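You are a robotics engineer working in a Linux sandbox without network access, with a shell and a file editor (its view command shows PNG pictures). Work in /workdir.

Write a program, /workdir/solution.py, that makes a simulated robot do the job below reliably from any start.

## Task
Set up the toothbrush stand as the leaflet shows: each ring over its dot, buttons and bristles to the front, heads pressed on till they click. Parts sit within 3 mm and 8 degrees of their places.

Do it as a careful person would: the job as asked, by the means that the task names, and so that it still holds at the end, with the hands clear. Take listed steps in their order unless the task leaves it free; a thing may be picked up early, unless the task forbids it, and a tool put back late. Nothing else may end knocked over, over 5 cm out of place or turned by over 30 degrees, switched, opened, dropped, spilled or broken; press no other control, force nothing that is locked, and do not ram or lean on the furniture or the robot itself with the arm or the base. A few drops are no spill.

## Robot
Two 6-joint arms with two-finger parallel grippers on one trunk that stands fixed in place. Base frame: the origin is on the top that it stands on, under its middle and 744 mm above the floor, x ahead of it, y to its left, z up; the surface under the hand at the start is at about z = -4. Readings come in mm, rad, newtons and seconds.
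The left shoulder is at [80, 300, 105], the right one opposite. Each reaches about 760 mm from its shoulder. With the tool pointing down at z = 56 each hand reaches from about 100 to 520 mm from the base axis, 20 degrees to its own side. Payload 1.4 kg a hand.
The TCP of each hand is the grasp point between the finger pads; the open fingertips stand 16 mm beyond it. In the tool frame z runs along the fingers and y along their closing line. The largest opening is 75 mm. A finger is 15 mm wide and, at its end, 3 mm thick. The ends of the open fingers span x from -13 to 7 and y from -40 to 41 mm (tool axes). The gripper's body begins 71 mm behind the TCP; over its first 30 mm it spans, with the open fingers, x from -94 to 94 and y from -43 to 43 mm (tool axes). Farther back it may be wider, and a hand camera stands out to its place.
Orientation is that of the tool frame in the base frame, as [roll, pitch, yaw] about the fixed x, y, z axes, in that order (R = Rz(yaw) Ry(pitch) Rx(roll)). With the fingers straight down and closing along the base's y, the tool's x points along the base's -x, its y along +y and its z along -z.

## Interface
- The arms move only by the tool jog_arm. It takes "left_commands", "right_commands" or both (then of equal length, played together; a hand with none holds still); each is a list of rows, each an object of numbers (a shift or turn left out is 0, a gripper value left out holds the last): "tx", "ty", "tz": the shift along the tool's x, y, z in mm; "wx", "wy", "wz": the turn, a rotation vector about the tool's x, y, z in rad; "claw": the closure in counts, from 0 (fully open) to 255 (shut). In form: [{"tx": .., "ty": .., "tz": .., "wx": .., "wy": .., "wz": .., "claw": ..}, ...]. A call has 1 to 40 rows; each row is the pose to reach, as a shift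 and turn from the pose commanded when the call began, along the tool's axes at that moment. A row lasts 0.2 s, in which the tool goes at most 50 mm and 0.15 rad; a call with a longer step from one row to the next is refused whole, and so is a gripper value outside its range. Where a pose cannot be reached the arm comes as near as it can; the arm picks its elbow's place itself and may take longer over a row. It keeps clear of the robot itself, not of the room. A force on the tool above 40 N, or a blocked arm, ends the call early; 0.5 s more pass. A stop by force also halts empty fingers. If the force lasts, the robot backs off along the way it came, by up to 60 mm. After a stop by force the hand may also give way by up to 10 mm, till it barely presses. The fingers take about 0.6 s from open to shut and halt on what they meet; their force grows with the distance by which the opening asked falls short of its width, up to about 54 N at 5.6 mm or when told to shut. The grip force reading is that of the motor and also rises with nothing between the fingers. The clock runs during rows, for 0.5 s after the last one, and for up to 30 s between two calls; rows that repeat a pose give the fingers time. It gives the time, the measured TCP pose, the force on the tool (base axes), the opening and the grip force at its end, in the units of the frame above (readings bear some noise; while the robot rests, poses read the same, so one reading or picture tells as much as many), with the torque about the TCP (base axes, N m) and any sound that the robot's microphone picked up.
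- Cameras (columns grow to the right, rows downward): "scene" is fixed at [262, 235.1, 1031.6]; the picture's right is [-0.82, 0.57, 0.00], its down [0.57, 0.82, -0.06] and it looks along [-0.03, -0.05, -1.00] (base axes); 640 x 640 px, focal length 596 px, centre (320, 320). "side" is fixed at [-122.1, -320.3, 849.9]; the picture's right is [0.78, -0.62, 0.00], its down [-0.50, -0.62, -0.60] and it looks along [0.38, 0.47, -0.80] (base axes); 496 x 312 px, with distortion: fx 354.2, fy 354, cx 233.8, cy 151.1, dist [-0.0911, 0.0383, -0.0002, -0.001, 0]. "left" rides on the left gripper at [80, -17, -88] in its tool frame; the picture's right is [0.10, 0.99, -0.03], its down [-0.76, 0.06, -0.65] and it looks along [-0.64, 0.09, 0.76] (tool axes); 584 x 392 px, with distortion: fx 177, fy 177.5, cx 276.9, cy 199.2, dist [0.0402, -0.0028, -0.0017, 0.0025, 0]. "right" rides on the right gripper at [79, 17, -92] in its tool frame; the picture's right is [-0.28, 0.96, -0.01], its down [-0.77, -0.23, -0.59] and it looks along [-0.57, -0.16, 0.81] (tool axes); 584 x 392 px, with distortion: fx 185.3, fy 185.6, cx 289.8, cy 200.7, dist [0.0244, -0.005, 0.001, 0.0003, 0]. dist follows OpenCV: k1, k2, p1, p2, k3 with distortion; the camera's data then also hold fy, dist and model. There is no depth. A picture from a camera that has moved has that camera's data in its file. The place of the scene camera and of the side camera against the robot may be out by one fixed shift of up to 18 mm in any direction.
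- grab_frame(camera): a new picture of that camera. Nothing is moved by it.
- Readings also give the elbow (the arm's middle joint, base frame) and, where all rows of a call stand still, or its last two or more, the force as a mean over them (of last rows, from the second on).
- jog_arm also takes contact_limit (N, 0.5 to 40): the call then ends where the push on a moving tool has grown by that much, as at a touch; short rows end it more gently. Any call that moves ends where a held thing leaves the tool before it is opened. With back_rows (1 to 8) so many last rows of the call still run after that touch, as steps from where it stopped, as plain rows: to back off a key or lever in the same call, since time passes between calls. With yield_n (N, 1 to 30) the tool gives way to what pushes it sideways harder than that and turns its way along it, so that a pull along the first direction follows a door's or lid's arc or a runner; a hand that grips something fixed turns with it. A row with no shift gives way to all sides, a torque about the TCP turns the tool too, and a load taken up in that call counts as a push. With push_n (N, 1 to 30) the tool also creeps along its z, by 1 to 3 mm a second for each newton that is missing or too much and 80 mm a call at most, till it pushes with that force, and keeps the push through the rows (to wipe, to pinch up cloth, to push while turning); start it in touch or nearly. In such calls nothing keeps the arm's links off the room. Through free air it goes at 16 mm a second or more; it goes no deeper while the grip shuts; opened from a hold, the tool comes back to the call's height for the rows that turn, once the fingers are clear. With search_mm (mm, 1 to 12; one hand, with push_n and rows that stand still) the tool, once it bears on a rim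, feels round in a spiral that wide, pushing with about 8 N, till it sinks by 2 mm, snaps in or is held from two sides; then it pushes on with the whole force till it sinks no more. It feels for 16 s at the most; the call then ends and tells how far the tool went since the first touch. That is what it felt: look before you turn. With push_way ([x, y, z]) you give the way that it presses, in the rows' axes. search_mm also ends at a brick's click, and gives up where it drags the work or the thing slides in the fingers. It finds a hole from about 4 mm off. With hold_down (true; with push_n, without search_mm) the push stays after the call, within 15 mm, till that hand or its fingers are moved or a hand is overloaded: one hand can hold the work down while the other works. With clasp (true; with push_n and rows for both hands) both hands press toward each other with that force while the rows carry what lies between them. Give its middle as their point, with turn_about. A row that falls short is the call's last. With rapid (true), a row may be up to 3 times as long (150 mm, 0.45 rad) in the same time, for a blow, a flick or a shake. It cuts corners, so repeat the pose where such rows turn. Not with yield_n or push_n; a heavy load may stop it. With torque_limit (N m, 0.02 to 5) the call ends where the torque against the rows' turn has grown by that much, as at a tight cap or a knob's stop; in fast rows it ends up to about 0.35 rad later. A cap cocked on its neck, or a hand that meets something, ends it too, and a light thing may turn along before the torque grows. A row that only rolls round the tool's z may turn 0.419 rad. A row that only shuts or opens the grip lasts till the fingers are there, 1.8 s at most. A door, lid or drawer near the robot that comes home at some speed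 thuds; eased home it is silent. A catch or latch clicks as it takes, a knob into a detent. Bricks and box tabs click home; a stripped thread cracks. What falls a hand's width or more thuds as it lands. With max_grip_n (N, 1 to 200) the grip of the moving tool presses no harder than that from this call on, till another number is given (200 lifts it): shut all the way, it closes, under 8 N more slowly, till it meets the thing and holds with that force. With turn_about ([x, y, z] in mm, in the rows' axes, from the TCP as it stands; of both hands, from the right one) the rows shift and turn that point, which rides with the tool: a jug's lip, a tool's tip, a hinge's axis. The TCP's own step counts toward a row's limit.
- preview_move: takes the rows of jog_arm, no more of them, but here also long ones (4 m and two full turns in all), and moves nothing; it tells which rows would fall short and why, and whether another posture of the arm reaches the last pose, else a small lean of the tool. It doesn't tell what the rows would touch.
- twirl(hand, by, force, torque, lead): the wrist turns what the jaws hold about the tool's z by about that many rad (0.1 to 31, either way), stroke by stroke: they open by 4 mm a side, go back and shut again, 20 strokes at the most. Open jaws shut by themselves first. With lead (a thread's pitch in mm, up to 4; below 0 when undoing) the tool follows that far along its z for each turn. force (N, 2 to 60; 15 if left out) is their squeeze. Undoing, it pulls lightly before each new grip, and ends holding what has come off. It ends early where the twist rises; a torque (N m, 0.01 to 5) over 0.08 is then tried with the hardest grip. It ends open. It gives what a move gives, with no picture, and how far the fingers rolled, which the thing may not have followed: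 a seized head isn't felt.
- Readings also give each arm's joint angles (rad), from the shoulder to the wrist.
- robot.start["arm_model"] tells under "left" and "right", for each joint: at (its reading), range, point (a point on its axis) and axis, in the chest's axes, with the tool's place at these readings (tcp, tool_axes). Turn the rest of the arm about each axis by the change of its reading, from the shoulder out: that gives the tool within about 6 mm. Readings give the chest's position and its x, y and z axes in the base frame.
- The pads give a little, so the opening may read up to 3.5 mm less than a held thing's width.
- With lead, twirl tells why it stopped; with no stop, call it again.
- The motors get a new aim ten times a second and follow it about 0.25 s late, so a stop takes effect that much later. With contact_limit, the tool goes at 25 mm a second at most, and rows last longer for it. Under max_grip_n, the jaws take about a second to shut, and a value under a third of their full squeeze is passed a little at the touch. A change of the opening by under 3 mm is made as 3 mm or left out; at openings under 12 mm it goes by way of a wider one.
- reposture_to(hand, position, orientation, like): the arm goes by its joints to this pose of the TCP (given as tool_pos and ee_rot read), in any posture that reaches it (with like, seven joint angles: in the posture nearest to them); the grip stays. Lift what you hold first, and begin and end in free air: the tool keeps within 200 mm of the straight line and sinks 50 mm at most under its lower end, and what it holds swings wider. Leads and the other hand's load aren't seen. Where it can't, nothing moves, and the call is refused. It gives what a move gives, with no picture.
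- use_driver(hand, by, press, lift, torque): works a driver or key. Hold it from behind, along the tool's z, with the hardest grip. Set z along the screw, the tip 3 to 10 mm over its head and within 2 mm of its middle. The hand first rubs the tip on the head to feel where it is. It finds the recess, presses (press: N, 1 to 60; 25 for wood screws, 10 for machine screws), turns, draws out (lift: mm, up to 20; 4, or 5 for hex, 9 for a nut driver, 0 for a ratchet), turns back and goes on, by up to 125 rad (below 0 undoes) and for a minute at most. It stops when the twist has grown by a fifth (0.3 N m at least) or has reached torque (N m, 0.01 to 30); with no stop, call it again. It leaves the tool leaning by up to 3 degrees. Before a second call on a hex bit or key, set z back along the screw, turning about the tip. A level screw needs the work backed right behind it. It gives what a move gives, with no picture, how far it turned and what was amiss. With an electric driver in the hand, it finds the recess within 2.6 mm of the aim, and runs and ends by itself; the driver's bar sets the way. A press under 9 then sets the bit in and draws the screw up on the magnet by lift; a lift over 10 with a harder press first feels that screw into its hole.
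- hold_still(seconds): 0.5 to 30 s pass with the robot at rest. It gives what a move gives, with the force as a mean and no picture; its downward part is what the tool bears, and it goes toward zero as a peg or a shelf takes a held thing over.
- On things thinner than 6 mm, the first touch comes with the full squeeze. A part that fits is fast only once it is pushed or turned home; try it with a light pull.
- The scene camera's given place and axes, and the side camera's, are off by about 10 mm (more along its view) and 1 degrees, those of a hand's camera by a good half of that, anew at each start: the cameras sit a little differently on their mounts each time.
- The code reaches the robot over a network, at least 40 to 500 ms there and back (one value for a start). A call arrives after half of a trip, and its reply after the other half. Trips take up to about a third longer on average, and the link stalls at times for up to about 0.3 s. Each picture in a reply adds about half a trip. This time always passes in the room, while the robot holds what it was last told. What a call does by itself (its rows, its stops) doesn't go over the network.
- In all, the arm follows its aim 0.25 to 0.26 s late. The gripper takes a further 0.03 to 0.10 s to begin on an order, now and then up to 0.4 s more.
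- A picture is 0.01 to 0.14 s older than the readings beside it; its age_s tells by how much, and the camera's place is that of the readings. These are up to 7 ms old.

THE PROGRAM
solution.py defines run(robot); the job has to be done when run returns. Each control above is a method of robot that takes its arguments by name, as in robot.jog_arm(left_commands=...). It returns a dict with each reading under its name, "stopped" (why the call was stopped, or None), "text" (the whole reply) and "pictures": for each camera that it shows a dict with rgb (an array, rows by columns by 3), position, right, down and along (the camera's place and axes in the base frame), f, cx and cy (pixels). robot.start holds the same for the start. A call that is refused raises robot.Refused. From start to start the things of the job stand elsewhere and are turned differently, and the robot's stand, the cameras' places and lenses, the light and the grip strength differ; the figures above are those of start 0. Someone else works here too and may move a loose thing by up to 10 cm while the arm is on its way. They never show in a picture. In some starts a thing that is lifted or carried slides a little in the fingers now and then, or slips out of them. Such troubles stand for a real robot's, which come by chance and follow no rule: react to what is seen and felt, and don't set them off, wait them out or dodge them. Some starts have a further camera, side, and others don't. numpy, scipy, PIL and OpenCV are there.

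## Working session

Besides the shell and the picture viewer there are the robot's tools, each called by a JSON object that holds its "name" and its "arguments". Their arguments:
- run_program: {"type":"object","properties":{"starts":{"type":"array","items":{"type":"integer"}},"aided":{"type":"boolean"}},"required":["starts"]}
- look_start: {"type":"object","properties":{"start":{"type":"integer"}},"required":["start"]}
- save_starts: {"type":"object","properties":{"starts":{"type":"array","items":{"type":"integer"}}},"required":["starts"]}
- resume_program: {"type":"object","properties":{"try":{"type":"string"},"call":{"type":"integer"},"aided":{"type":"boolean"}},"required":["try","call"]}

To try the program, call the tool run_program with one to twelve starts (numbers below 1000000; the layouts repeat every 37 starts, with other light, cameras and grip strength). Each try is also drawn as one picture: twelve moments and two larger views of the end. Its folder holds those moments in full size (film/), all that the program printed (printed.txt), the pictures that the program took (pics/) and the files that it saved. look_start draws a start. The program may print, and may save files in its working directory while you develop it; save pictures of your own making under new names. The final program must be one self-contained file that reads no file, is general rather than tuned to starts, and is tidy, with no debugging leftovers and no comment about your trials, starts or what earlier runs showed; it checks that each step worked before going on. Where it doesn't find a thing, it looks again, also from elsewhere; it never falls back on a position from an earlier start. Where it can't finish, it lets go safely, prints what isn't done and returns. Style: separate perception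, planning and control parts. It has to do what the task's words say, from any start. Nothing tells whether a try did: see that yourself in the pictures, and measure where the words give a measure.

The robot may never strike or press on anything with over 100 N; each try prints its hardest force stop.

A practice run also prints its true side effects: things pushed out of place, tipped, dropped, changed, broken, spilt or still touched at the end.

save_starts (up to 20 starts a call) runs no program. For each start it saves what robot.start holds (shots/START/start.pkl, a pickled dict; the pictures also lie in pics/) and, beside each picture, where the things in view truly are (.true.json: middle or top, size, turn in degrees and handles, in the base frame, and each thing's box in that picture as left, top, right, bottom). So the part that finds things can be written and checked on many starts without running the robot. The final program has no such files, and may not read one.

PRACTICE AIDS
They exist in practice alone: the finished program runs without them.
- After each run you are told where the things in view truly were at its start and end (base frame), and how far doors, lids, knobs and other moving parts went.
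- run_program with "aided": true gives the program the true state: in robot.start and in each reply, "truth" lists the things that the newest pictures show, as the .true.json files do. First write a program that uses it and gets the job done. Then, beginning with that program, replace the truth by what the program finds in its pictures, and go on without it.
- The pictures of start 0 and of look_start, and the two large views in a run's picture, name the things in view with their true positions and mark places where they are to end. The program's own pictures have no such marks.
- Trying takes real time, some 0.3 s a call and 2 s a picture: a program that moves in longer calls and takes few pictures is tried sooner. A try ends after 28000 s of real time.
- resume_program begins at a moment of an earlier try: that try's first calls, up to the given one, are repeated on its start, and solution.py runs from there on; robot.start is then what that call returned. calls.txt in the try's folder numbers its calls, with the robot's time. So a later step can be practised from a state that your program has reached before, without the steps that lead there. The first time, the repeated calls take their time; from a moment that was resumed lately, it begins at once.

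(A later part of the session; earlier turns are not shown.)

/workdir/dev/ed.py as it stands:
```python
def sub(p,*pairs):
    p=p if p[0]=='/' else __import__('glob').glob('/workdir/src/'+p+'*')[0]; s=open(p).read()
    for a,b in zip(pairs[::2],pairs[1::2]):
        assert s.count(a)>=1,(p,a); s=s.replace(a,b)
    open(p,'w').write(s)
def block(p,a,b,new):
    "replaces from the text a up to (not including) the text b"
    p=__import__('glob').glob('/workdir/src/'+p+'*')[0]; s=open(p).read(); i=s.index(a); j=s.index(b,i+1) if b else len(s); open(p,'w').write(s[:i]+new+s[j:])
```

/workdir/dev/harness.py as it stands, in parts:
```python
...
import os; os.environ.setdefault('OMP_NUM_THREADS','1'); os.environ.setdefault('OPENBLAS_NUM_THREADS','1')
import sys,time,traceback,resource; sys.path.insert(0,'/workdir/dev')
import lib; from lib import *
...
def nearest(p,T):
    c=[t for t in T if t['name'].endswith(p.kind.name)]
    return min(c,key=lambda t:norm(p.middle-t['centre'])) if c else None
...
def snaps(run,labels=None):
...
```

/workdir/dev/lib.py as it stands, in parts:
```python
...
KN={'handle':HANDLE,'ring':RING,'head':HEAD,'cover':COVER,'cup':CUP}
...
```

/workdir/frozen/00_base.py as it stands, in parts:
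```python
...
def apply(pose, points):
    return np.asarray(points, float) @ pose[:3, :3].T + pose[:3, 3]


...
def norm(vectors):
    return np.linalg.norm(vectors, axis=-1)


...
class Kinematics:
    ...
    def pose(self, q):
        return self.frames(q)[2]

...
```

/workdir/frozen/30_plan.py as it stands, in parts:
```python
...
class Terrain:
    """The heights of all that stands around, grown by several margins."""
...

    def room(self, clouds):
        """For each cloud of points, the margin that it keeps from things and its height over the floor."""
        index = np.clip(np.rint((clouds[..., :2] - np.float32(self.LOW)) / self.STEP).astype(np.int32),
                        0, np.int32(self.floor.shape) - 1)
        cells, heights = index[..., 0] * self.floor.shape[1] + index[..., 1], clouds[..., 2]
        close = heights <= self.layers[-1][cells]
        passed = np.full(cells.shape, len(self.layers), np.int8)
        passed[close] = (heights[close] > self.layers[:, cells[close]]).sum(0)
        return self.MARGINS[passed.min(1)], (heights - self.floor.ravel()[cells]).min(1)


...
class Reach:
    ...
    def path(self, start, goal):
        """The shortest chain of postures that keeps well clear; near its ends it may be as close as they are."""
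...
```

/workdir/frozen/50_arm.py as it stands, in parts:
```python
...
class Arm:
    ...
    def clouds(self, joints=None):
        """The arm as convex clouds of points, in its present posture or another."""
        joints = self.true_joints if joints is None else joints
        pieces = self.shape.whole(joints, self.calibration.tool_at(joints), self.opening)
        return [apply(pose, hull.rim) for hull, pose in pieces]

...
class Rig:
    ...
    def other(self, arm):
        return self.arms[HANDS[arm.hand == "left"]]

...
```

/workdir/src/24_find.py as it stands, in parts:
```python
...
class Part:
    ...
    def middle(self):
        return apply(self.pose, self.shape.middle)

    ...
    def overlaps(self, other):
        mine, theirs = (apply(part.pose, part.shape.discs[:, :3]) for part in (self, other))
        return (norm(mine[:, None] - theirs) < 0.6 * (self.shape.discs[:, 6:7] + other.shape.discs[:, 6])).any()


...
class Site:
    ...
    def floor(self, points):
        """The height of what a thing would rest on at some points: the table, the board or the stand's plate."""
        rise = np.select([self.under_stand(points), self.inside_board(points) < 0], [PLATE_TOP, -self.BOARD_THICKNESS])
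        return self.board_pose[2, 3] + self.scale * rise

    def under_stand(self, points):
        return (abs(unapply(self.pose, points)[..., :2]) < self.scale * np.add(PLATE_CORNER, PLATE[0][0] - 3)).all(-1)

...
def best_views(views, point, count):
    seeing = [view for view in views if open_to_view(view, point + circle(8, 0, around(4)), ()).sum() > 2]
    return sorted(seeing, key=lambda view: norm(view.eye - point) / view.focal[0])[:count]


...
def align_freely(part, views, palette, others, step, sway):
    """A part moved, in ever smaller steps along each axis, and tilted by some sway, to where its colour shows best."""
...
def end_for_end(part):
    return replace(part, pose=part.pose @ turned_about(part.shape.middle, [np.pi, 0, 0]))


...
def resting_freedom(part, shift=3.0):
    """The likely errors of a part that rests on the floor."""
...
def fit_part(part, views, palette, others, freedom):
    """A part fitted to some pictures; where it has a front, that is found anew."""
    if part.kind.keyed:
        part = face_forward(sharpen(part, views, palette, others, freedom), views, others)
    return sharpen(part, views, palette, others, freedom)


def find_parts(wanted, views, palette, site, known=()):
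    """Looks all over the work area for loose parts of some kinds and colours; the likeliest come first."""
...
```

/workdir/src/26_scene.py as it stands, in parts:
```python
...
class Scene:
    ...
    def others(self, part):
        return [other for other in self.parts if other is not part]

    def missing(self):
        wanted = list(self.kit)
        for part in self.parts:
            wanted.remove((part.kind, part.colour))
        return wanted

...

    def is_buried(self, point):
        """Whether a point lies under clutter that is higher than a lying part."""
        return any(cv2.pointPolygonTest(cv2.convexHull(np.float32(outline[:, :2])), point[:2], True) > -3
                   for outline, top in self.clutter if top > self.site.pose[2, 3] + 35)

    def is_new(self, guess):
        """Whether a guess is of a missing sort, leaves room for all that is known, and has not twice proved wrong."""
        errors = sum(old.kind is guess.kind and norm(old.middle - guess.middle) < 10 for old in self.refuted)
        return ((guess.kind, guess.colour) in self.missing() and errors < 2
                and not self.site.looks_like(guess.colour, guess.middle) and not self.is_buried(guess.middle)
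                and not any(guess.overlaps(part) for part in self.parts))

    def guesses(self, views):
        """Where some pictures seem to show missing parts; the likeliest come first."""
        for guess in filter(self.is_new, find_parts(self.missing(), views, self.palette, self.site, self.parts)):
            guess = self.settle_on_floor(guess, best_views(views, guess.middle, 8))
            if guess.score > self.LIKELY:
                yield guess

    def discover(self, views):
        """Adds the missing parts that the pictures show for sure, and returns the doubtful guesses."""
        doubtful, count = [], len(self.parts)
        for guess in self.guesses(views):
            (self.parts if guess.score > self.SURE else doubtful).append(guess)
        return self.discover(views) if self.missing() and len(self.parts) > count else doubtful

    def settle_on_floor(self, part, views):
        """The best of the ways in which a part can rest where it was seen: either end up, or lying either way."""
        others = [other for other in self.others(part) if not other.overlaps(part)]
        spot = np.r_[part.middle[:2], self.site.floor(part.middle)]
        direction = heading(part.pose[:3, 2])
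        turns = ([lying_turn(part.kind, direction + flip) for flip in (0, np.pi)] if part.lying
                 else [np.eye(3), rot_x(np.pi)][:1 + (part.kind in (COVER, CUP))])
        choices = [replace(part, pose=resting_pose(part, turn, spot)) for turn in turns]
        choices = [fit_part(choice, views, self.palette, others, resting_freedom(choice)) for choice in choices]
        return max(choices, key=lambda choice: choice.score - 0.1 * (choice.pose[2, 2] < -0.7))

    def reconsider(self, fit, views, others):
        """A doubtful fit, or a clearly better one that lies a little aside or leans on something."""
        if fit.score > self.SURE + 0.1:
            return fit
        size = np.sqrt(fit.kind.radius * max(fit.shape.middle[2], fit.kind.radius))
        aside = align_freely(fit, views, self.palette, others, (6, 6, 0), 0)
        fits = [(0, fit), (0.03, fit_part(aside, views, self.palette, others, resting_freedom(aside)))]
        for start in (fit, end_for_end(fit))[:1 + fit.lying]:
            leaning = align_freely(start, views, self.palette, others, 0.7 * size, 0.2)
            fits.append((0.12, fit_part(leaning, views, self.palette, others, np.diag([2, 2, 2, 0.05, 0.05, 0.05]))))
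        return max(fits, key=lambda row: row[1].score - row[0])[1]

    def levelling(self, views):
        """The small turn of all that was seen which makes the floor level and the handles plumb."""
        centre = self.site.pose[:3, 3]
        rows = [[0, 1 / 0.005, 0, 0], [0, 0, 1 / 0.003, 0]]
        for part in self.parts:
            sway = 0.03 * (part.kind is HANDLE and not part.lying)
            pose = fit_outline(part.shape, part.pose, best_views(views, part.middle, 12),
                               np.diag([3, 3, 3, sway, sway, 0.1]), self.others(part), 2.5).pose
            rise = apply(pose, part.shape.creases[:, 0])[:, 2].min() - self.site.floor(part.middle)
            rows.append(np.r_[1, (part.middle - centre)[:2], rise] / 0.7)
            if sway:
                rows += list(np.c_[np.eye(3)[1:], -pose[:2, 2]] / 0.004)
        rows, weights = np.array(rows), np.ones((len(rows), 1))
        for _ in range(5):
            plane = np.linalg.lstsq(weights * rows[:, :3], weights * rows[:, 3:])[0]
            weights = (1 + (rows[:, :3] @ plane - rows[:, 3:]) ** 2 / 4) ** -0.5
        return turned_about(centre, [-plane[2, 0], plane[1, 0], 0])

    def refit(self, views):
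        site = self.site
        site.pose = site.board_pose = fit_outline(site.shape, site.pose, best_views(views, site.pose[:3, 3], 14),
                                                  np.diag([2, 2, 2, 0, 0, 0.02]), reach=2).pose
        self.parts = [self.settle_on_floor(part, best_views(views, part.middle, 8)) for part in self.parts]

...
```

```bash
cd /workdir && cat > /tmp/e.py <<'EOF'
import sys; sys.path.insert(0,'/workdir/dev')
from ed import *
block('26','    def reconsider','    def levelling','''    def reconsider(self, fit, views, others):
        """A doubtful fit, or a clearly better one that lies a little aside or leans on something."""
        if fit.score > self.SURE + 0.1:
            return fit
        size = np.sqrt(fit.kind.radius * max(fit.shape.middle[2], fit.kind.radius))
        aside = align_freely(fit, views, self.palette, others, (6, 6, 0), 0)
        fits = [(0, fit), (0.03, fit_part(aside, views, self.palette, others, resting_freedom(aside)))]
        for start in (fit, end_for_end(fit))[:1 + fit.lying]:
            leaning = align_freely(start, views, self.palette, others, 0.7 * size, 0.2)
            leaning = fit_part(leaning, views, self.palette, others, np.diag([2, 2, 2, 0.05, 0.05, 0.05]))
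            fits.append((0.03, self.settle_on_floor(leaning, views, others)))
            if abs(leaning.pose[2, 2]) < np.cos(0.12) and self.site.height_of(leaning) > -4:
                fits.append((0.15, leaning))
        return max(fits, key=lambda row: row[1].score - row[0])[1]

''')
sub('26','''    def settle_on_floor(self, part, views):''','''    def settle_on_floor(self, part, views, others):''',
'''        others = [other for other in self.others(part) if not other.overlaps(part)]
''','''        others = [other for other in others if not other.overlaps(part)]
''','''            rise = apply(pose, part.shape.creases[:, 0])[:, 2].min() - self.site.floor(part.middle)
''','''            rise = self.site.height_of(replace(part, pose=pose))
''','best_views(views, part.middle, 8)) for','best_views(views, part.middle, 8), self.parts) for',
'best_views(views, guess.middle, 8))','best_views(views, guess.middle, 8), self.parts)',' and not self.is_buried(guess.middle)','','leaves room for all that is known','leaves room for the known parts')
block('26','    def is_buried','    def is_new','')
block('26','    def guesses','    def settle_on','''    def guesses(self, views):
        """Where some pictures might show missing parts; the likeliest come first."""
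        for guess in filter(self.is_new, find_parts(self.missing(), views, self.palette, self.site, self.parts)):
            yield self.settle_on_floor(guess, best_views(views, guess.middle, 8), self.parts)

    def discover(self, views):
        """Adds the missing parts that the pictures show for sure, and returns the doubtful guesses."""
        doubtful, count = [], len(self.parts)
        for guess in self.guesses(views):
            if guess.score > self.LIKELY:
                (self.parts if guess.score > self.SURE else doubtful).append(guess)
        return self.discover(views) if self.missing() and len(self.parts) > count else doubtful

''')
sub('24','    def under_stand(','''    def height_of(self, part):
        return apply(part.pose, part.shape.creases[:, 0])[:, 2].min() - self.floor(part.middle)

    def under_stand(''')
sub('30','''    def room(self, clouds):
        """For each cloud of points, the margin that it keeps from things and its height over the floor."""
        index = np.clip(np.rint((clouds[..., :2] - np.float32(self.LOW)) / self.STEP).astype(np.int32),
                        0, np.int32(self.floor.shape) - 1)
        cells, heights = index[..., 0] * self.floor.shape[1] + index[..., 1], clouds[..., 2]
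''','''    def cells(self, points):
        index = np.clip(np.rint((points[..., :2] - np.float32(self.LOW)) / self.STEP).astype(np.int32),
                        0, np.int32(self.floor.shape) - 1)
        return index[..., 0] * self.floor.shape[1] + index[..., 1]

    def buries(self, part):
        """Whether a part would lie largely inside something else."""
        axis = apply(part.pose, part.shape.discs[:, :3])
        return (axis[:, 2] < self.fixed.ravel()[self.cells(axis)]).mean() > 0.3

    def room(self, clouds):
        """For each cloud of points, the margin that it keeps from things and its height over the floor."""
        cells, heights = self.cells(clouds), clouds[..., 2]
''')
sub('24','''        return apply(part.pose, part.shape.creases[:, 0])[:, 2].min() - self.floor(part.middle)''','''        """How far a part floats over the floor."""
        points = apply(part.pose, part.shape.creases[:, 0])
        return points[:, 2].min() - self.floor(points).min()''')
EOF
python /tmp/e.py; cd dev; cat > t74.py <<'EOF'
from harness import *
for run in sys.argv[1:]:
  cl=None; c=0
  for l,n,V,S,p,T in snaps(run,('survey','search')):
    if l=='survey': cl=S.clutter; continue
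    S.clutter=cl; c+=1
    if c>9: break
    for q in S.parts: q.kind=KN[q.kind.name]
    ter=Terrain(S); t0=time.time(); o=[]
    for g in S.guesses(V):
        if g.score<.12 or ter.buries(g): continue
        h=S.reconsider(g,best_views(V,g.middle,6),S.parts); t=nearest(h,T); d=norm(h.middle-t['centre']) if t else 999
        if h.score>.25 or d<30: o.append('%s %.2f>%.2f %s%s'%(g.kind.name[:2],g.score,h.score,'d%.0f T%d'%(d,t['tilt']) if d<50 else h.middle[:2].round().astype(int),'B'*int(ter.buries(h))))
    print(run[1:3]+run[-1:],n,len(V),'%.0fs'%(time.time()-t0),' | '.join(o))
EOF
(python t74.py 025_start7 025_start9 025_start2 024_start0 > /tmp/c.txt &  python t74.py 025_start4 021_start9 021_start2 024_start7 > /tmp/d.txt; wait; cat /tmp/c.txt /tmp/d.txt | cut -c1-150)
```

```text
257 229 2 2s ri 0.94>0.94 d1 T0 | ri 0.51>0.51 [208 153] | ri 0.48>0.48 d10 T0
257 635 2 3s co 0.80>0.80 d0 T0 | co 0.36>0.36 d3 T0
257 817 2 1s cu 0.69>0.69 d21 T180 | cu 0.94>0.94 d1 T180
257 914 2 2s cu 0.56>0.77 d9 T104 | cu 0.37>0.37 d20 T104
257 927 4 3s cu 0.19>0.80 d1 T104
257 931 6 4s cu 0.31>0.83 d1 T104
257 936 8 6s cu 0.31>0.34 [508 609] | cu 0.29>0.83 d1 T104
257 949 8 5s cu 0.28>0.80 d2 T104
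257 953 8 4s cu 0.46>0.84 d2 T104 | cu 0.14>0.37 d23 T104
259 130 2 2s ri 0.91>0.91 d4 T0 | ri 0.62>0.62 d9 T0
259 482 2 2s co 0.70>0.70 d4 T90 | co 0.27>0.27 [282 194] | co 0.36>0.36 d5 T90
259 685 2 2s cu 0.75>0.75 d3 T0
259 866 2 4s cu 0.93>0.93 d4 T86 | cu 0.28>0.32 [563 527] | cu 0.26>0.26 [ 58 422] | cu 0.17>0.30 d4 T86
252 560 2 2s co 0.57>0.66 d2 T90 | co 0.45>0.45 d11 T90
240 311 2 3s he 0.84>0.84 d4 T88 | he 0.32>0.32 [341 142] | he 0.20>0.32 d23 T0 | he 0.18>0.27 [501  98]
240 448 2 9s he 0.76>0.76 d3 T92 | he 0.50>0.50 [294 277] | he 0.54>0.54 d8 T92 | he 0.36>0.36 [552 496] | he 0.23>0.46 [286 275] | he 0.27>0.27 [445 
240 478 2 5s he 0.82>0.82 d3 T92 | he 0.21>0.31 [512 286] | he 0.31>0.43 [528 288] | he 0.49>0.49 [200   2] | he 0.29>0.29 [481 -63]
240 737 2 6s he 0.91>0.91 d2 T92 | he 0.34>0.34 [508  44] | he 0.37>0.37 [394 131] | he 0.31>0.91 d2 T92 | he 0.28>0.41 [207  -3] | he 0.20>0.40 [  6 
254 209 2 6s ha 0.49>0.49 [ 467 -199] | ha 0.35>0.35 [477 188] | ha 0.36>0.50 [299 230] | ha 0.33>0.37 [341 144] | ha 0.16>0.63 [406 -32]
254 264 2 5s ha 0.37>0.37 [597 440] | ha 0.29>0.42 [586 426] | ha 0.28>0.28 [512 145] | ha 0.23>0.27 [588 307]
254 285 4 11s ha 0.37>0.37 [597 440] | ha 0.24>0.31 [591 412] | ha 0.26>0.32 [565 308] | ha 0.26>0.26 [514 146]
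254 297 6 10s ha 0.54>0.59 [ 550 -320] | ha 0.34>0.34 [632 509] | ha 0.40>0.40 [ 153 -301] | ha 0.29>0.29 [224 140] | ha 0.26>0.26 [511 111] | ha 0.26
254 336 8 13s ha 0.54>0.59 [ 550 -320] | ha 0.34>0.34 [632 509] | ha 0.40>0.40 [ 153 -301] | ha 0.35>0.35 [231 167] | ha 0.32>0.36 [611 449] | ha 0.29
254 383 8 13s ha 0.54>0.59 [ 550 -320] | ha 0.40>0.40 [ 153 -301] | ha 0.35>0.35 [231 167] | ha 0.36>0.36 [525 230] | ha 0.31>0.31 [530 266] | ha 0.26
254 411 8 12s ha 0.47>0.47 [ 131 -340] | ha 0.37>0.41 [ 573 -403] | ha 0.29>0.39 [ 109 -341]B | ha 0.35>0.35 [231 167] | ha 0.31>0.31 [ 336 -387] | ha
254 457 8 7s ha 0.37>0.41 [ 573 -403] | ha 0.40>0.40 [ 320 -333] | ha 0.24>0.28 [645 473] | ha 0.25>0.25 [ 173 -285]
254 487 2 6s ha 0.33>0.37 [ 242 -315] | ha 0.35>0.35 [198 304] | ha 0.27>0.47 [ 286 -191] | ha 0.26>0.26 [501  26] | ha 0.26>0.47 [164  23]
219 196 2 7s ha 0.45>0.45 [ 570 -166] | ha 0.42>0.49 d12 T107 | ha 0.25>0.29 [ 549 -100] | ha 0.25>0.82 d28 T0 | ha 0.19>0.26 [503 199]
219 209 4 12s ha 0.44>0.65 d2 T0 | ha 0.41>0.64 [ 555 -140] | ha 0.15>0.73 d2 T107 | ha 0.35>0.35 [566 521] | ha 0.36>0.43 [591 541] | ha 0.29>0.29 [4
219 282 2 6s ha 0.38>0.81 d3 T94B | ha 0.20>0.36 [463 166] | ha 0.18>0.39 [434 327] | ha 0.13>0.33 [380 207]
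219 298 2 7s 
219 310 4 5s ha 0.33>0.33 [475 150]
219 338 6 10s ha 0.33>0.33 [475 150] | ha 0.30>0.30 [483 267] | ha 0.33>0.33 [497 308]
219 668 2 3s cu 0.88>0.88 d3 T86 | cu 0.29>0.29 d42 T86 | cu 0.22>0.27 [544 598]
212 290 2 7s ha 0.27>0.27 [537 399] | ha 0.20>0.52 [345 388] | ha 0.28>0.28 [267 189] | ha 0.20>0.27 d30 T0
212 294 4 7s ha 0.28>0.28 [267 189]
212 298 6 9s ha 0.28>0.73 d2 T0 | ha 0.14>0.79 d2 T0
212 302 8 9s ha 0.12>0.76 d2 T0
212 316 8 11s 
212 336 8 8s ha 0.27>0.27 [ 574 -251]
212 350 8 9s 
212 370 8 6s ha 0.27>0.27 [ 605 -239]
212 446 2 5s ha 0.16>0.55 [470 209]
247 250 2 1s ri 0.85>0.85 d2 T0 | ri 0.44>0.44 d8 T0
247 383 2 6s he 0.47>0.47 [ 341 -276] | he 0.41>0.41 [ 257 -330] | he 0.32>0.32 [ 339 -212] | he 0.38>0.38 [ 343 -216] | he 0.29>0.34 [ 316 -186] | he
247 493 2 6s he 0.57>0.57 [ 340 -279] | he 0.30>0.78 d3 T89 | he 0.36>0.36 [460 192]
247 552 2 1s cu 0.91>0.91 d2 T86 | cu 0.28>0.28 d24 T86
```

```bash
cd /workdir && wc -l src/*.py && cat src/60_scout.py
```

```text
   207 src/00_base.py
   151 src/05_things.py
    87 src/10_robot_shape.py
   271 src/20_camera.py
    77 src/21_colour.py
    88 src/22_edges.py
   319 src/24_find.py
   164 src/26_scene.py
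   185 src/30_plan.py
   245 src/32_grips.py
   264 src/50_arm.py
   218 src/60_scout.py
   132 src/65_porter.py
   132 src/70_job.py
  2540 total


# ======================================================================================
# Control: looking around
# ======================================================================================

class Scout:
    """Moves the cameras about and keeps the scene up to date."""

    LOWEST = 90.0

    def __init__(self, rig):
        self.rig = rig
        self.scene = None
        self.overview = []
        self.suspects, self.cleared, self.lost = [], [], []

    def tour(self, hand, postures):
        arm = self.rig.arm = self.rig.arms[hand]
        views = []
        for joints in postures:
            arm.follow([joints], stride=45)
            views.append(self.rig.look())
            self.rig.mask(views[-1], 12)
        arm.follow([READY], stride=45)
        return views

    def calibrate(self):
        rig = self.rig
        landmarks = calibrate_arms(self.overview, {hand: arm.calibration for hand, arm in rig.arms.items()})
        for arm in rig.arms.values():
            arm.shape = ArmShape(arm.kinematics, arm.calibration.mount)
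        for view in self.overview:
            view.doubt = 0.25
            rig.mask(view, 2)
        return landmarks

    def find_site(self):
        palette = Palette(self.overview, {hand: arm.shape for hand, arm in self.rig.arms.items()})
        for view in self.overview:
            palette.balance(view)
        site = find_stand(self.overview, palette)
        if site is None:
            raise Trouble("the stand is not in sight")
        find_board(self.overview, palette, site)
        self.scene = Scene(site, palette)
        self.rig.terrain = Terrain(self.scene)

    def survey(self):
        """Looks at the whole work place from high up, calibrates the arms on it and finds the things."""
        rig = self.rig
        for hand in HANDS:
            self.overview += self.tour(hand, TOUR * MIRRORS[hand])
        self.calibrate()
        self.find_site()
        for hand, arm in rig.arms.items():
            postures = SIDE_TOUR * MIRRORS[hand]
            useful = self.scene.site.inside_board(arm.calibration.tool_at(postures)[:, :3, 3]) > -150
            self.overview += self.tour(hand, postures[useful & (rig.reach(arm).clearance(postures) > 16)])
        landmarks = self.calibrate()
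        self.find_site()
        scene = self.scene
        doubtful = scene.discover(self.overview)
        motion = scene.levelling(self.overview)
        for thing in self.overview + scene.parts + doubtful:
            thing.pose = motion @ thing.pose
        for arm in rig.arms.values():
            arm.calibration.levelling = motion
        scene.refit(self.overview)
        scene.parts += filter(scene.is_new, doubtful)
        scene.map_clutter(self.overview, apply(motion, landmarks))
        rig.terrain = Terrain(scene)
        debug("survey", self.overview, scene, *scene.parts)
        rig.choose_berths()

    def glance(self):
        view = self.rig.look()
        self.scene.palette.balance(view)
        self.rig.track_held()
        return view

    def look_at(self, target, size, wanted, earlier, distance=110.0):
        """A picture of a ball around a target, from near a wanted direction but not from those of earlier ones."""
        def liking(offsets):
            directions = unit(offsets)
            repeats = sum(np.maximum(directions @ unit(view.eye - target) - 0.6, 0) for view in earlier)
            return 1.5 * abs(np.log(norm(offsets) / distance)) + 2 * (1 - directions @ wanted) + 4 * repeats

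        rig, choices = self.rig, []
        for hand, arm in rig.arms.items():
            cost, joints = rig.reach(arm).viewpoint(arm.lens(), arm.true_joints, target, size, liking, self.LOWEST)
            choices.append((cost + 0.5 * (arm is not rig.arm), hand, joints))
        cost, hand, joints = min(choices, key=lambda choice: choice[0])
        if joints is None:
            raise Trouble("no camera can get a clear view")
        rig.use(hand)
        rig.travel(joints)
        return self.glance()

    def look_around(self, target, size, wanted, count, earlier=(), distance=110.0):
        views = []
        for _ in range(count):
            views.append(self.look_at(target, size, wanted, [*earlier, *views], distance))
        return views

    def close_ups(self, part, earlier=()):
        """Two pictures of a part from different sides, chosen to show which way it faces."""
        target, size, wanted = part.middle, part.shape.middle[2] + 8, UP
        if part.kind is HANDLE:
            target, size, wanted = apply(part.pose, 95 * UP), 55, unit(part.pose[:3, 0] * [1, 1, 0] + 0.6 * UP)
        elif part.kind is HEAD:
            target, size = apply(part.pose, 50 * UP), 32
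        return self.look_around(target, size, wanted, 2, earlier)

    def examine(self, part, fit):
        """Fits a part to close-ups, with more of them in doubt. A part that they do not show counts as lost."""
        views = []
        for needed in (self.scene.SURE - 0.05, self.scene.LIKELY):
            views += self.close_ups(part, views)
            debug("examine", views, self.scene, part)
            fresh = fit(views)
            debug("   found", fresh)
            if fresh.score > needed:
                return fresh
        self.lose(part)
        raise Trouble(f"the {part} is not where it should be")

    def study(self, part):
        """Looks closely at a loose part."""
        def fit(views):
            found = self.scene.settle_on_floor(part, views)
            return follow_bristles(found, views) if part.kind is HEAD else found

        fresh = self.examine(part, fit)
        shift = part.middle - fresh.middle
        part.pose, part.score = shifted(fresh.pose, 0.3 * shift * (norm(shift) < 3)), fresh.score

    def inspect(self, part, seat):
        """Looks closely at a part that was put in a seat; returns how high it sits, and how far it is turned."""
        fresh = self.examine(part, lambda views: self.scene.fit_at_seat(part, seat, views))
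        error = invert(seat) @ fresh.pose
        part.pose = fresh.pose
        return error[2, 3], heading(error[:3, 0]) * part.kind.keyed

    def lose(self, part):
        self.scene.forget(part)
        self.lost.append(part)

    def suspect(self, view):
        """Notes the loose parts that a picture does not show in their places."""
        settled = self.suspects + self.cleared + self.scene.on_stand()
        self.suspects += [part for part in self.scene.out_of_place(view) if part not in settled]

    def watch(self):
        """Checks, from where the hand is, that no loose part has been moved."""
        view = self.glance()
        debug("watch", [view], self.scene)
        self.suspect(view)
        if self.suspects:
            raise Trouble(f"the {self.suspects[0]} seems to have been moved")

    def study_suspects(self):
        while self.suspects:
            self.cleared.append(self.suspects.pop())
            if self.cleared[-1] in self.scene.parts:
                with contextlib.suppress(Trouble):
                    self.study(self.cleared[-1])

    def catch_up(self):
        """Looks after the parts that seem to have moved, and for those that were lost."""
        self.study_suspects()
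        while self.lost:
            part = self.lost.pop()
            self.search((part.kind, part.colour), part.middle, 250)

    def confirm(self, guess):
        """Takes a guess for a part only if close-ups bear it out."""
        self.scene.parts.append(guess)
        try:
            self.study(guess)
        except Trouble:
            self.scene.forget(guess)
            self.lost = [part for part in self.lost if part is not guess]

    def search(self, sort, near, radius):
        """Looks ever farther around a point, until no part of some sort is missing."""
        scene, site, views = self.scene, self.scene.site, []
        offsets = level_grid((-960, -960), (961, 961), 160, 0).reshape(-1, 3)
        spots = near + np.array(sorted(offsets[norm(offsets) < radius], key=norm))
        spots[:, 2] = site.floor(spots) + 10
        spots = spots[site.in_work_area(spots) & (spots[:, 0] > -60) & (spots[:, 0] < 620)]
        for spot in [*spots[:1], *spots]:
            if sort not in scene.missing():
                return
            with contextlib.suppress(Trouble):
                views = views[-6:] + self.look_around(spot, 70, UP, 2, views[-2:], 190)
                self.suspect(views[-1])
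                self.study_suspects()
                debug("search", views, scene, str(sort[1]), spot.round())
                for guess in filter(scene.is_new, scene.guesses(views)):
                    debug("   guess", guess)
                    self.confirm(guess)

    def locate_stand(self):
        """Finds out whether the stand has moved."""
        scene, site = self.scene, self.scene.site
        views = self.look_around(site.spot(40 * UP)[:3, 3], 100, UP, 4, distance=260)
        debug("stand", views, scene)
        fit = scene.fit_stand(views, site.pose[:3, 3], doubt=5)
        found = find_stand(views, scene.palette) if fit.support < 0.5 else None
        if found:
            scene.move_stand(found.pose)
            fit = scene.fit_stand(views, site.pose[:3, 3], doubt=5)
        debug("   stand", fit.support, (fit.pose @ site.pose - site.pose)[:3, 3])
        if fit.support >= 0.5:
            scene.move_stand(fit.pose @ site.pose)
        self.rig.terrain = Terrain(scene)
        self.cleared.append(site)
```

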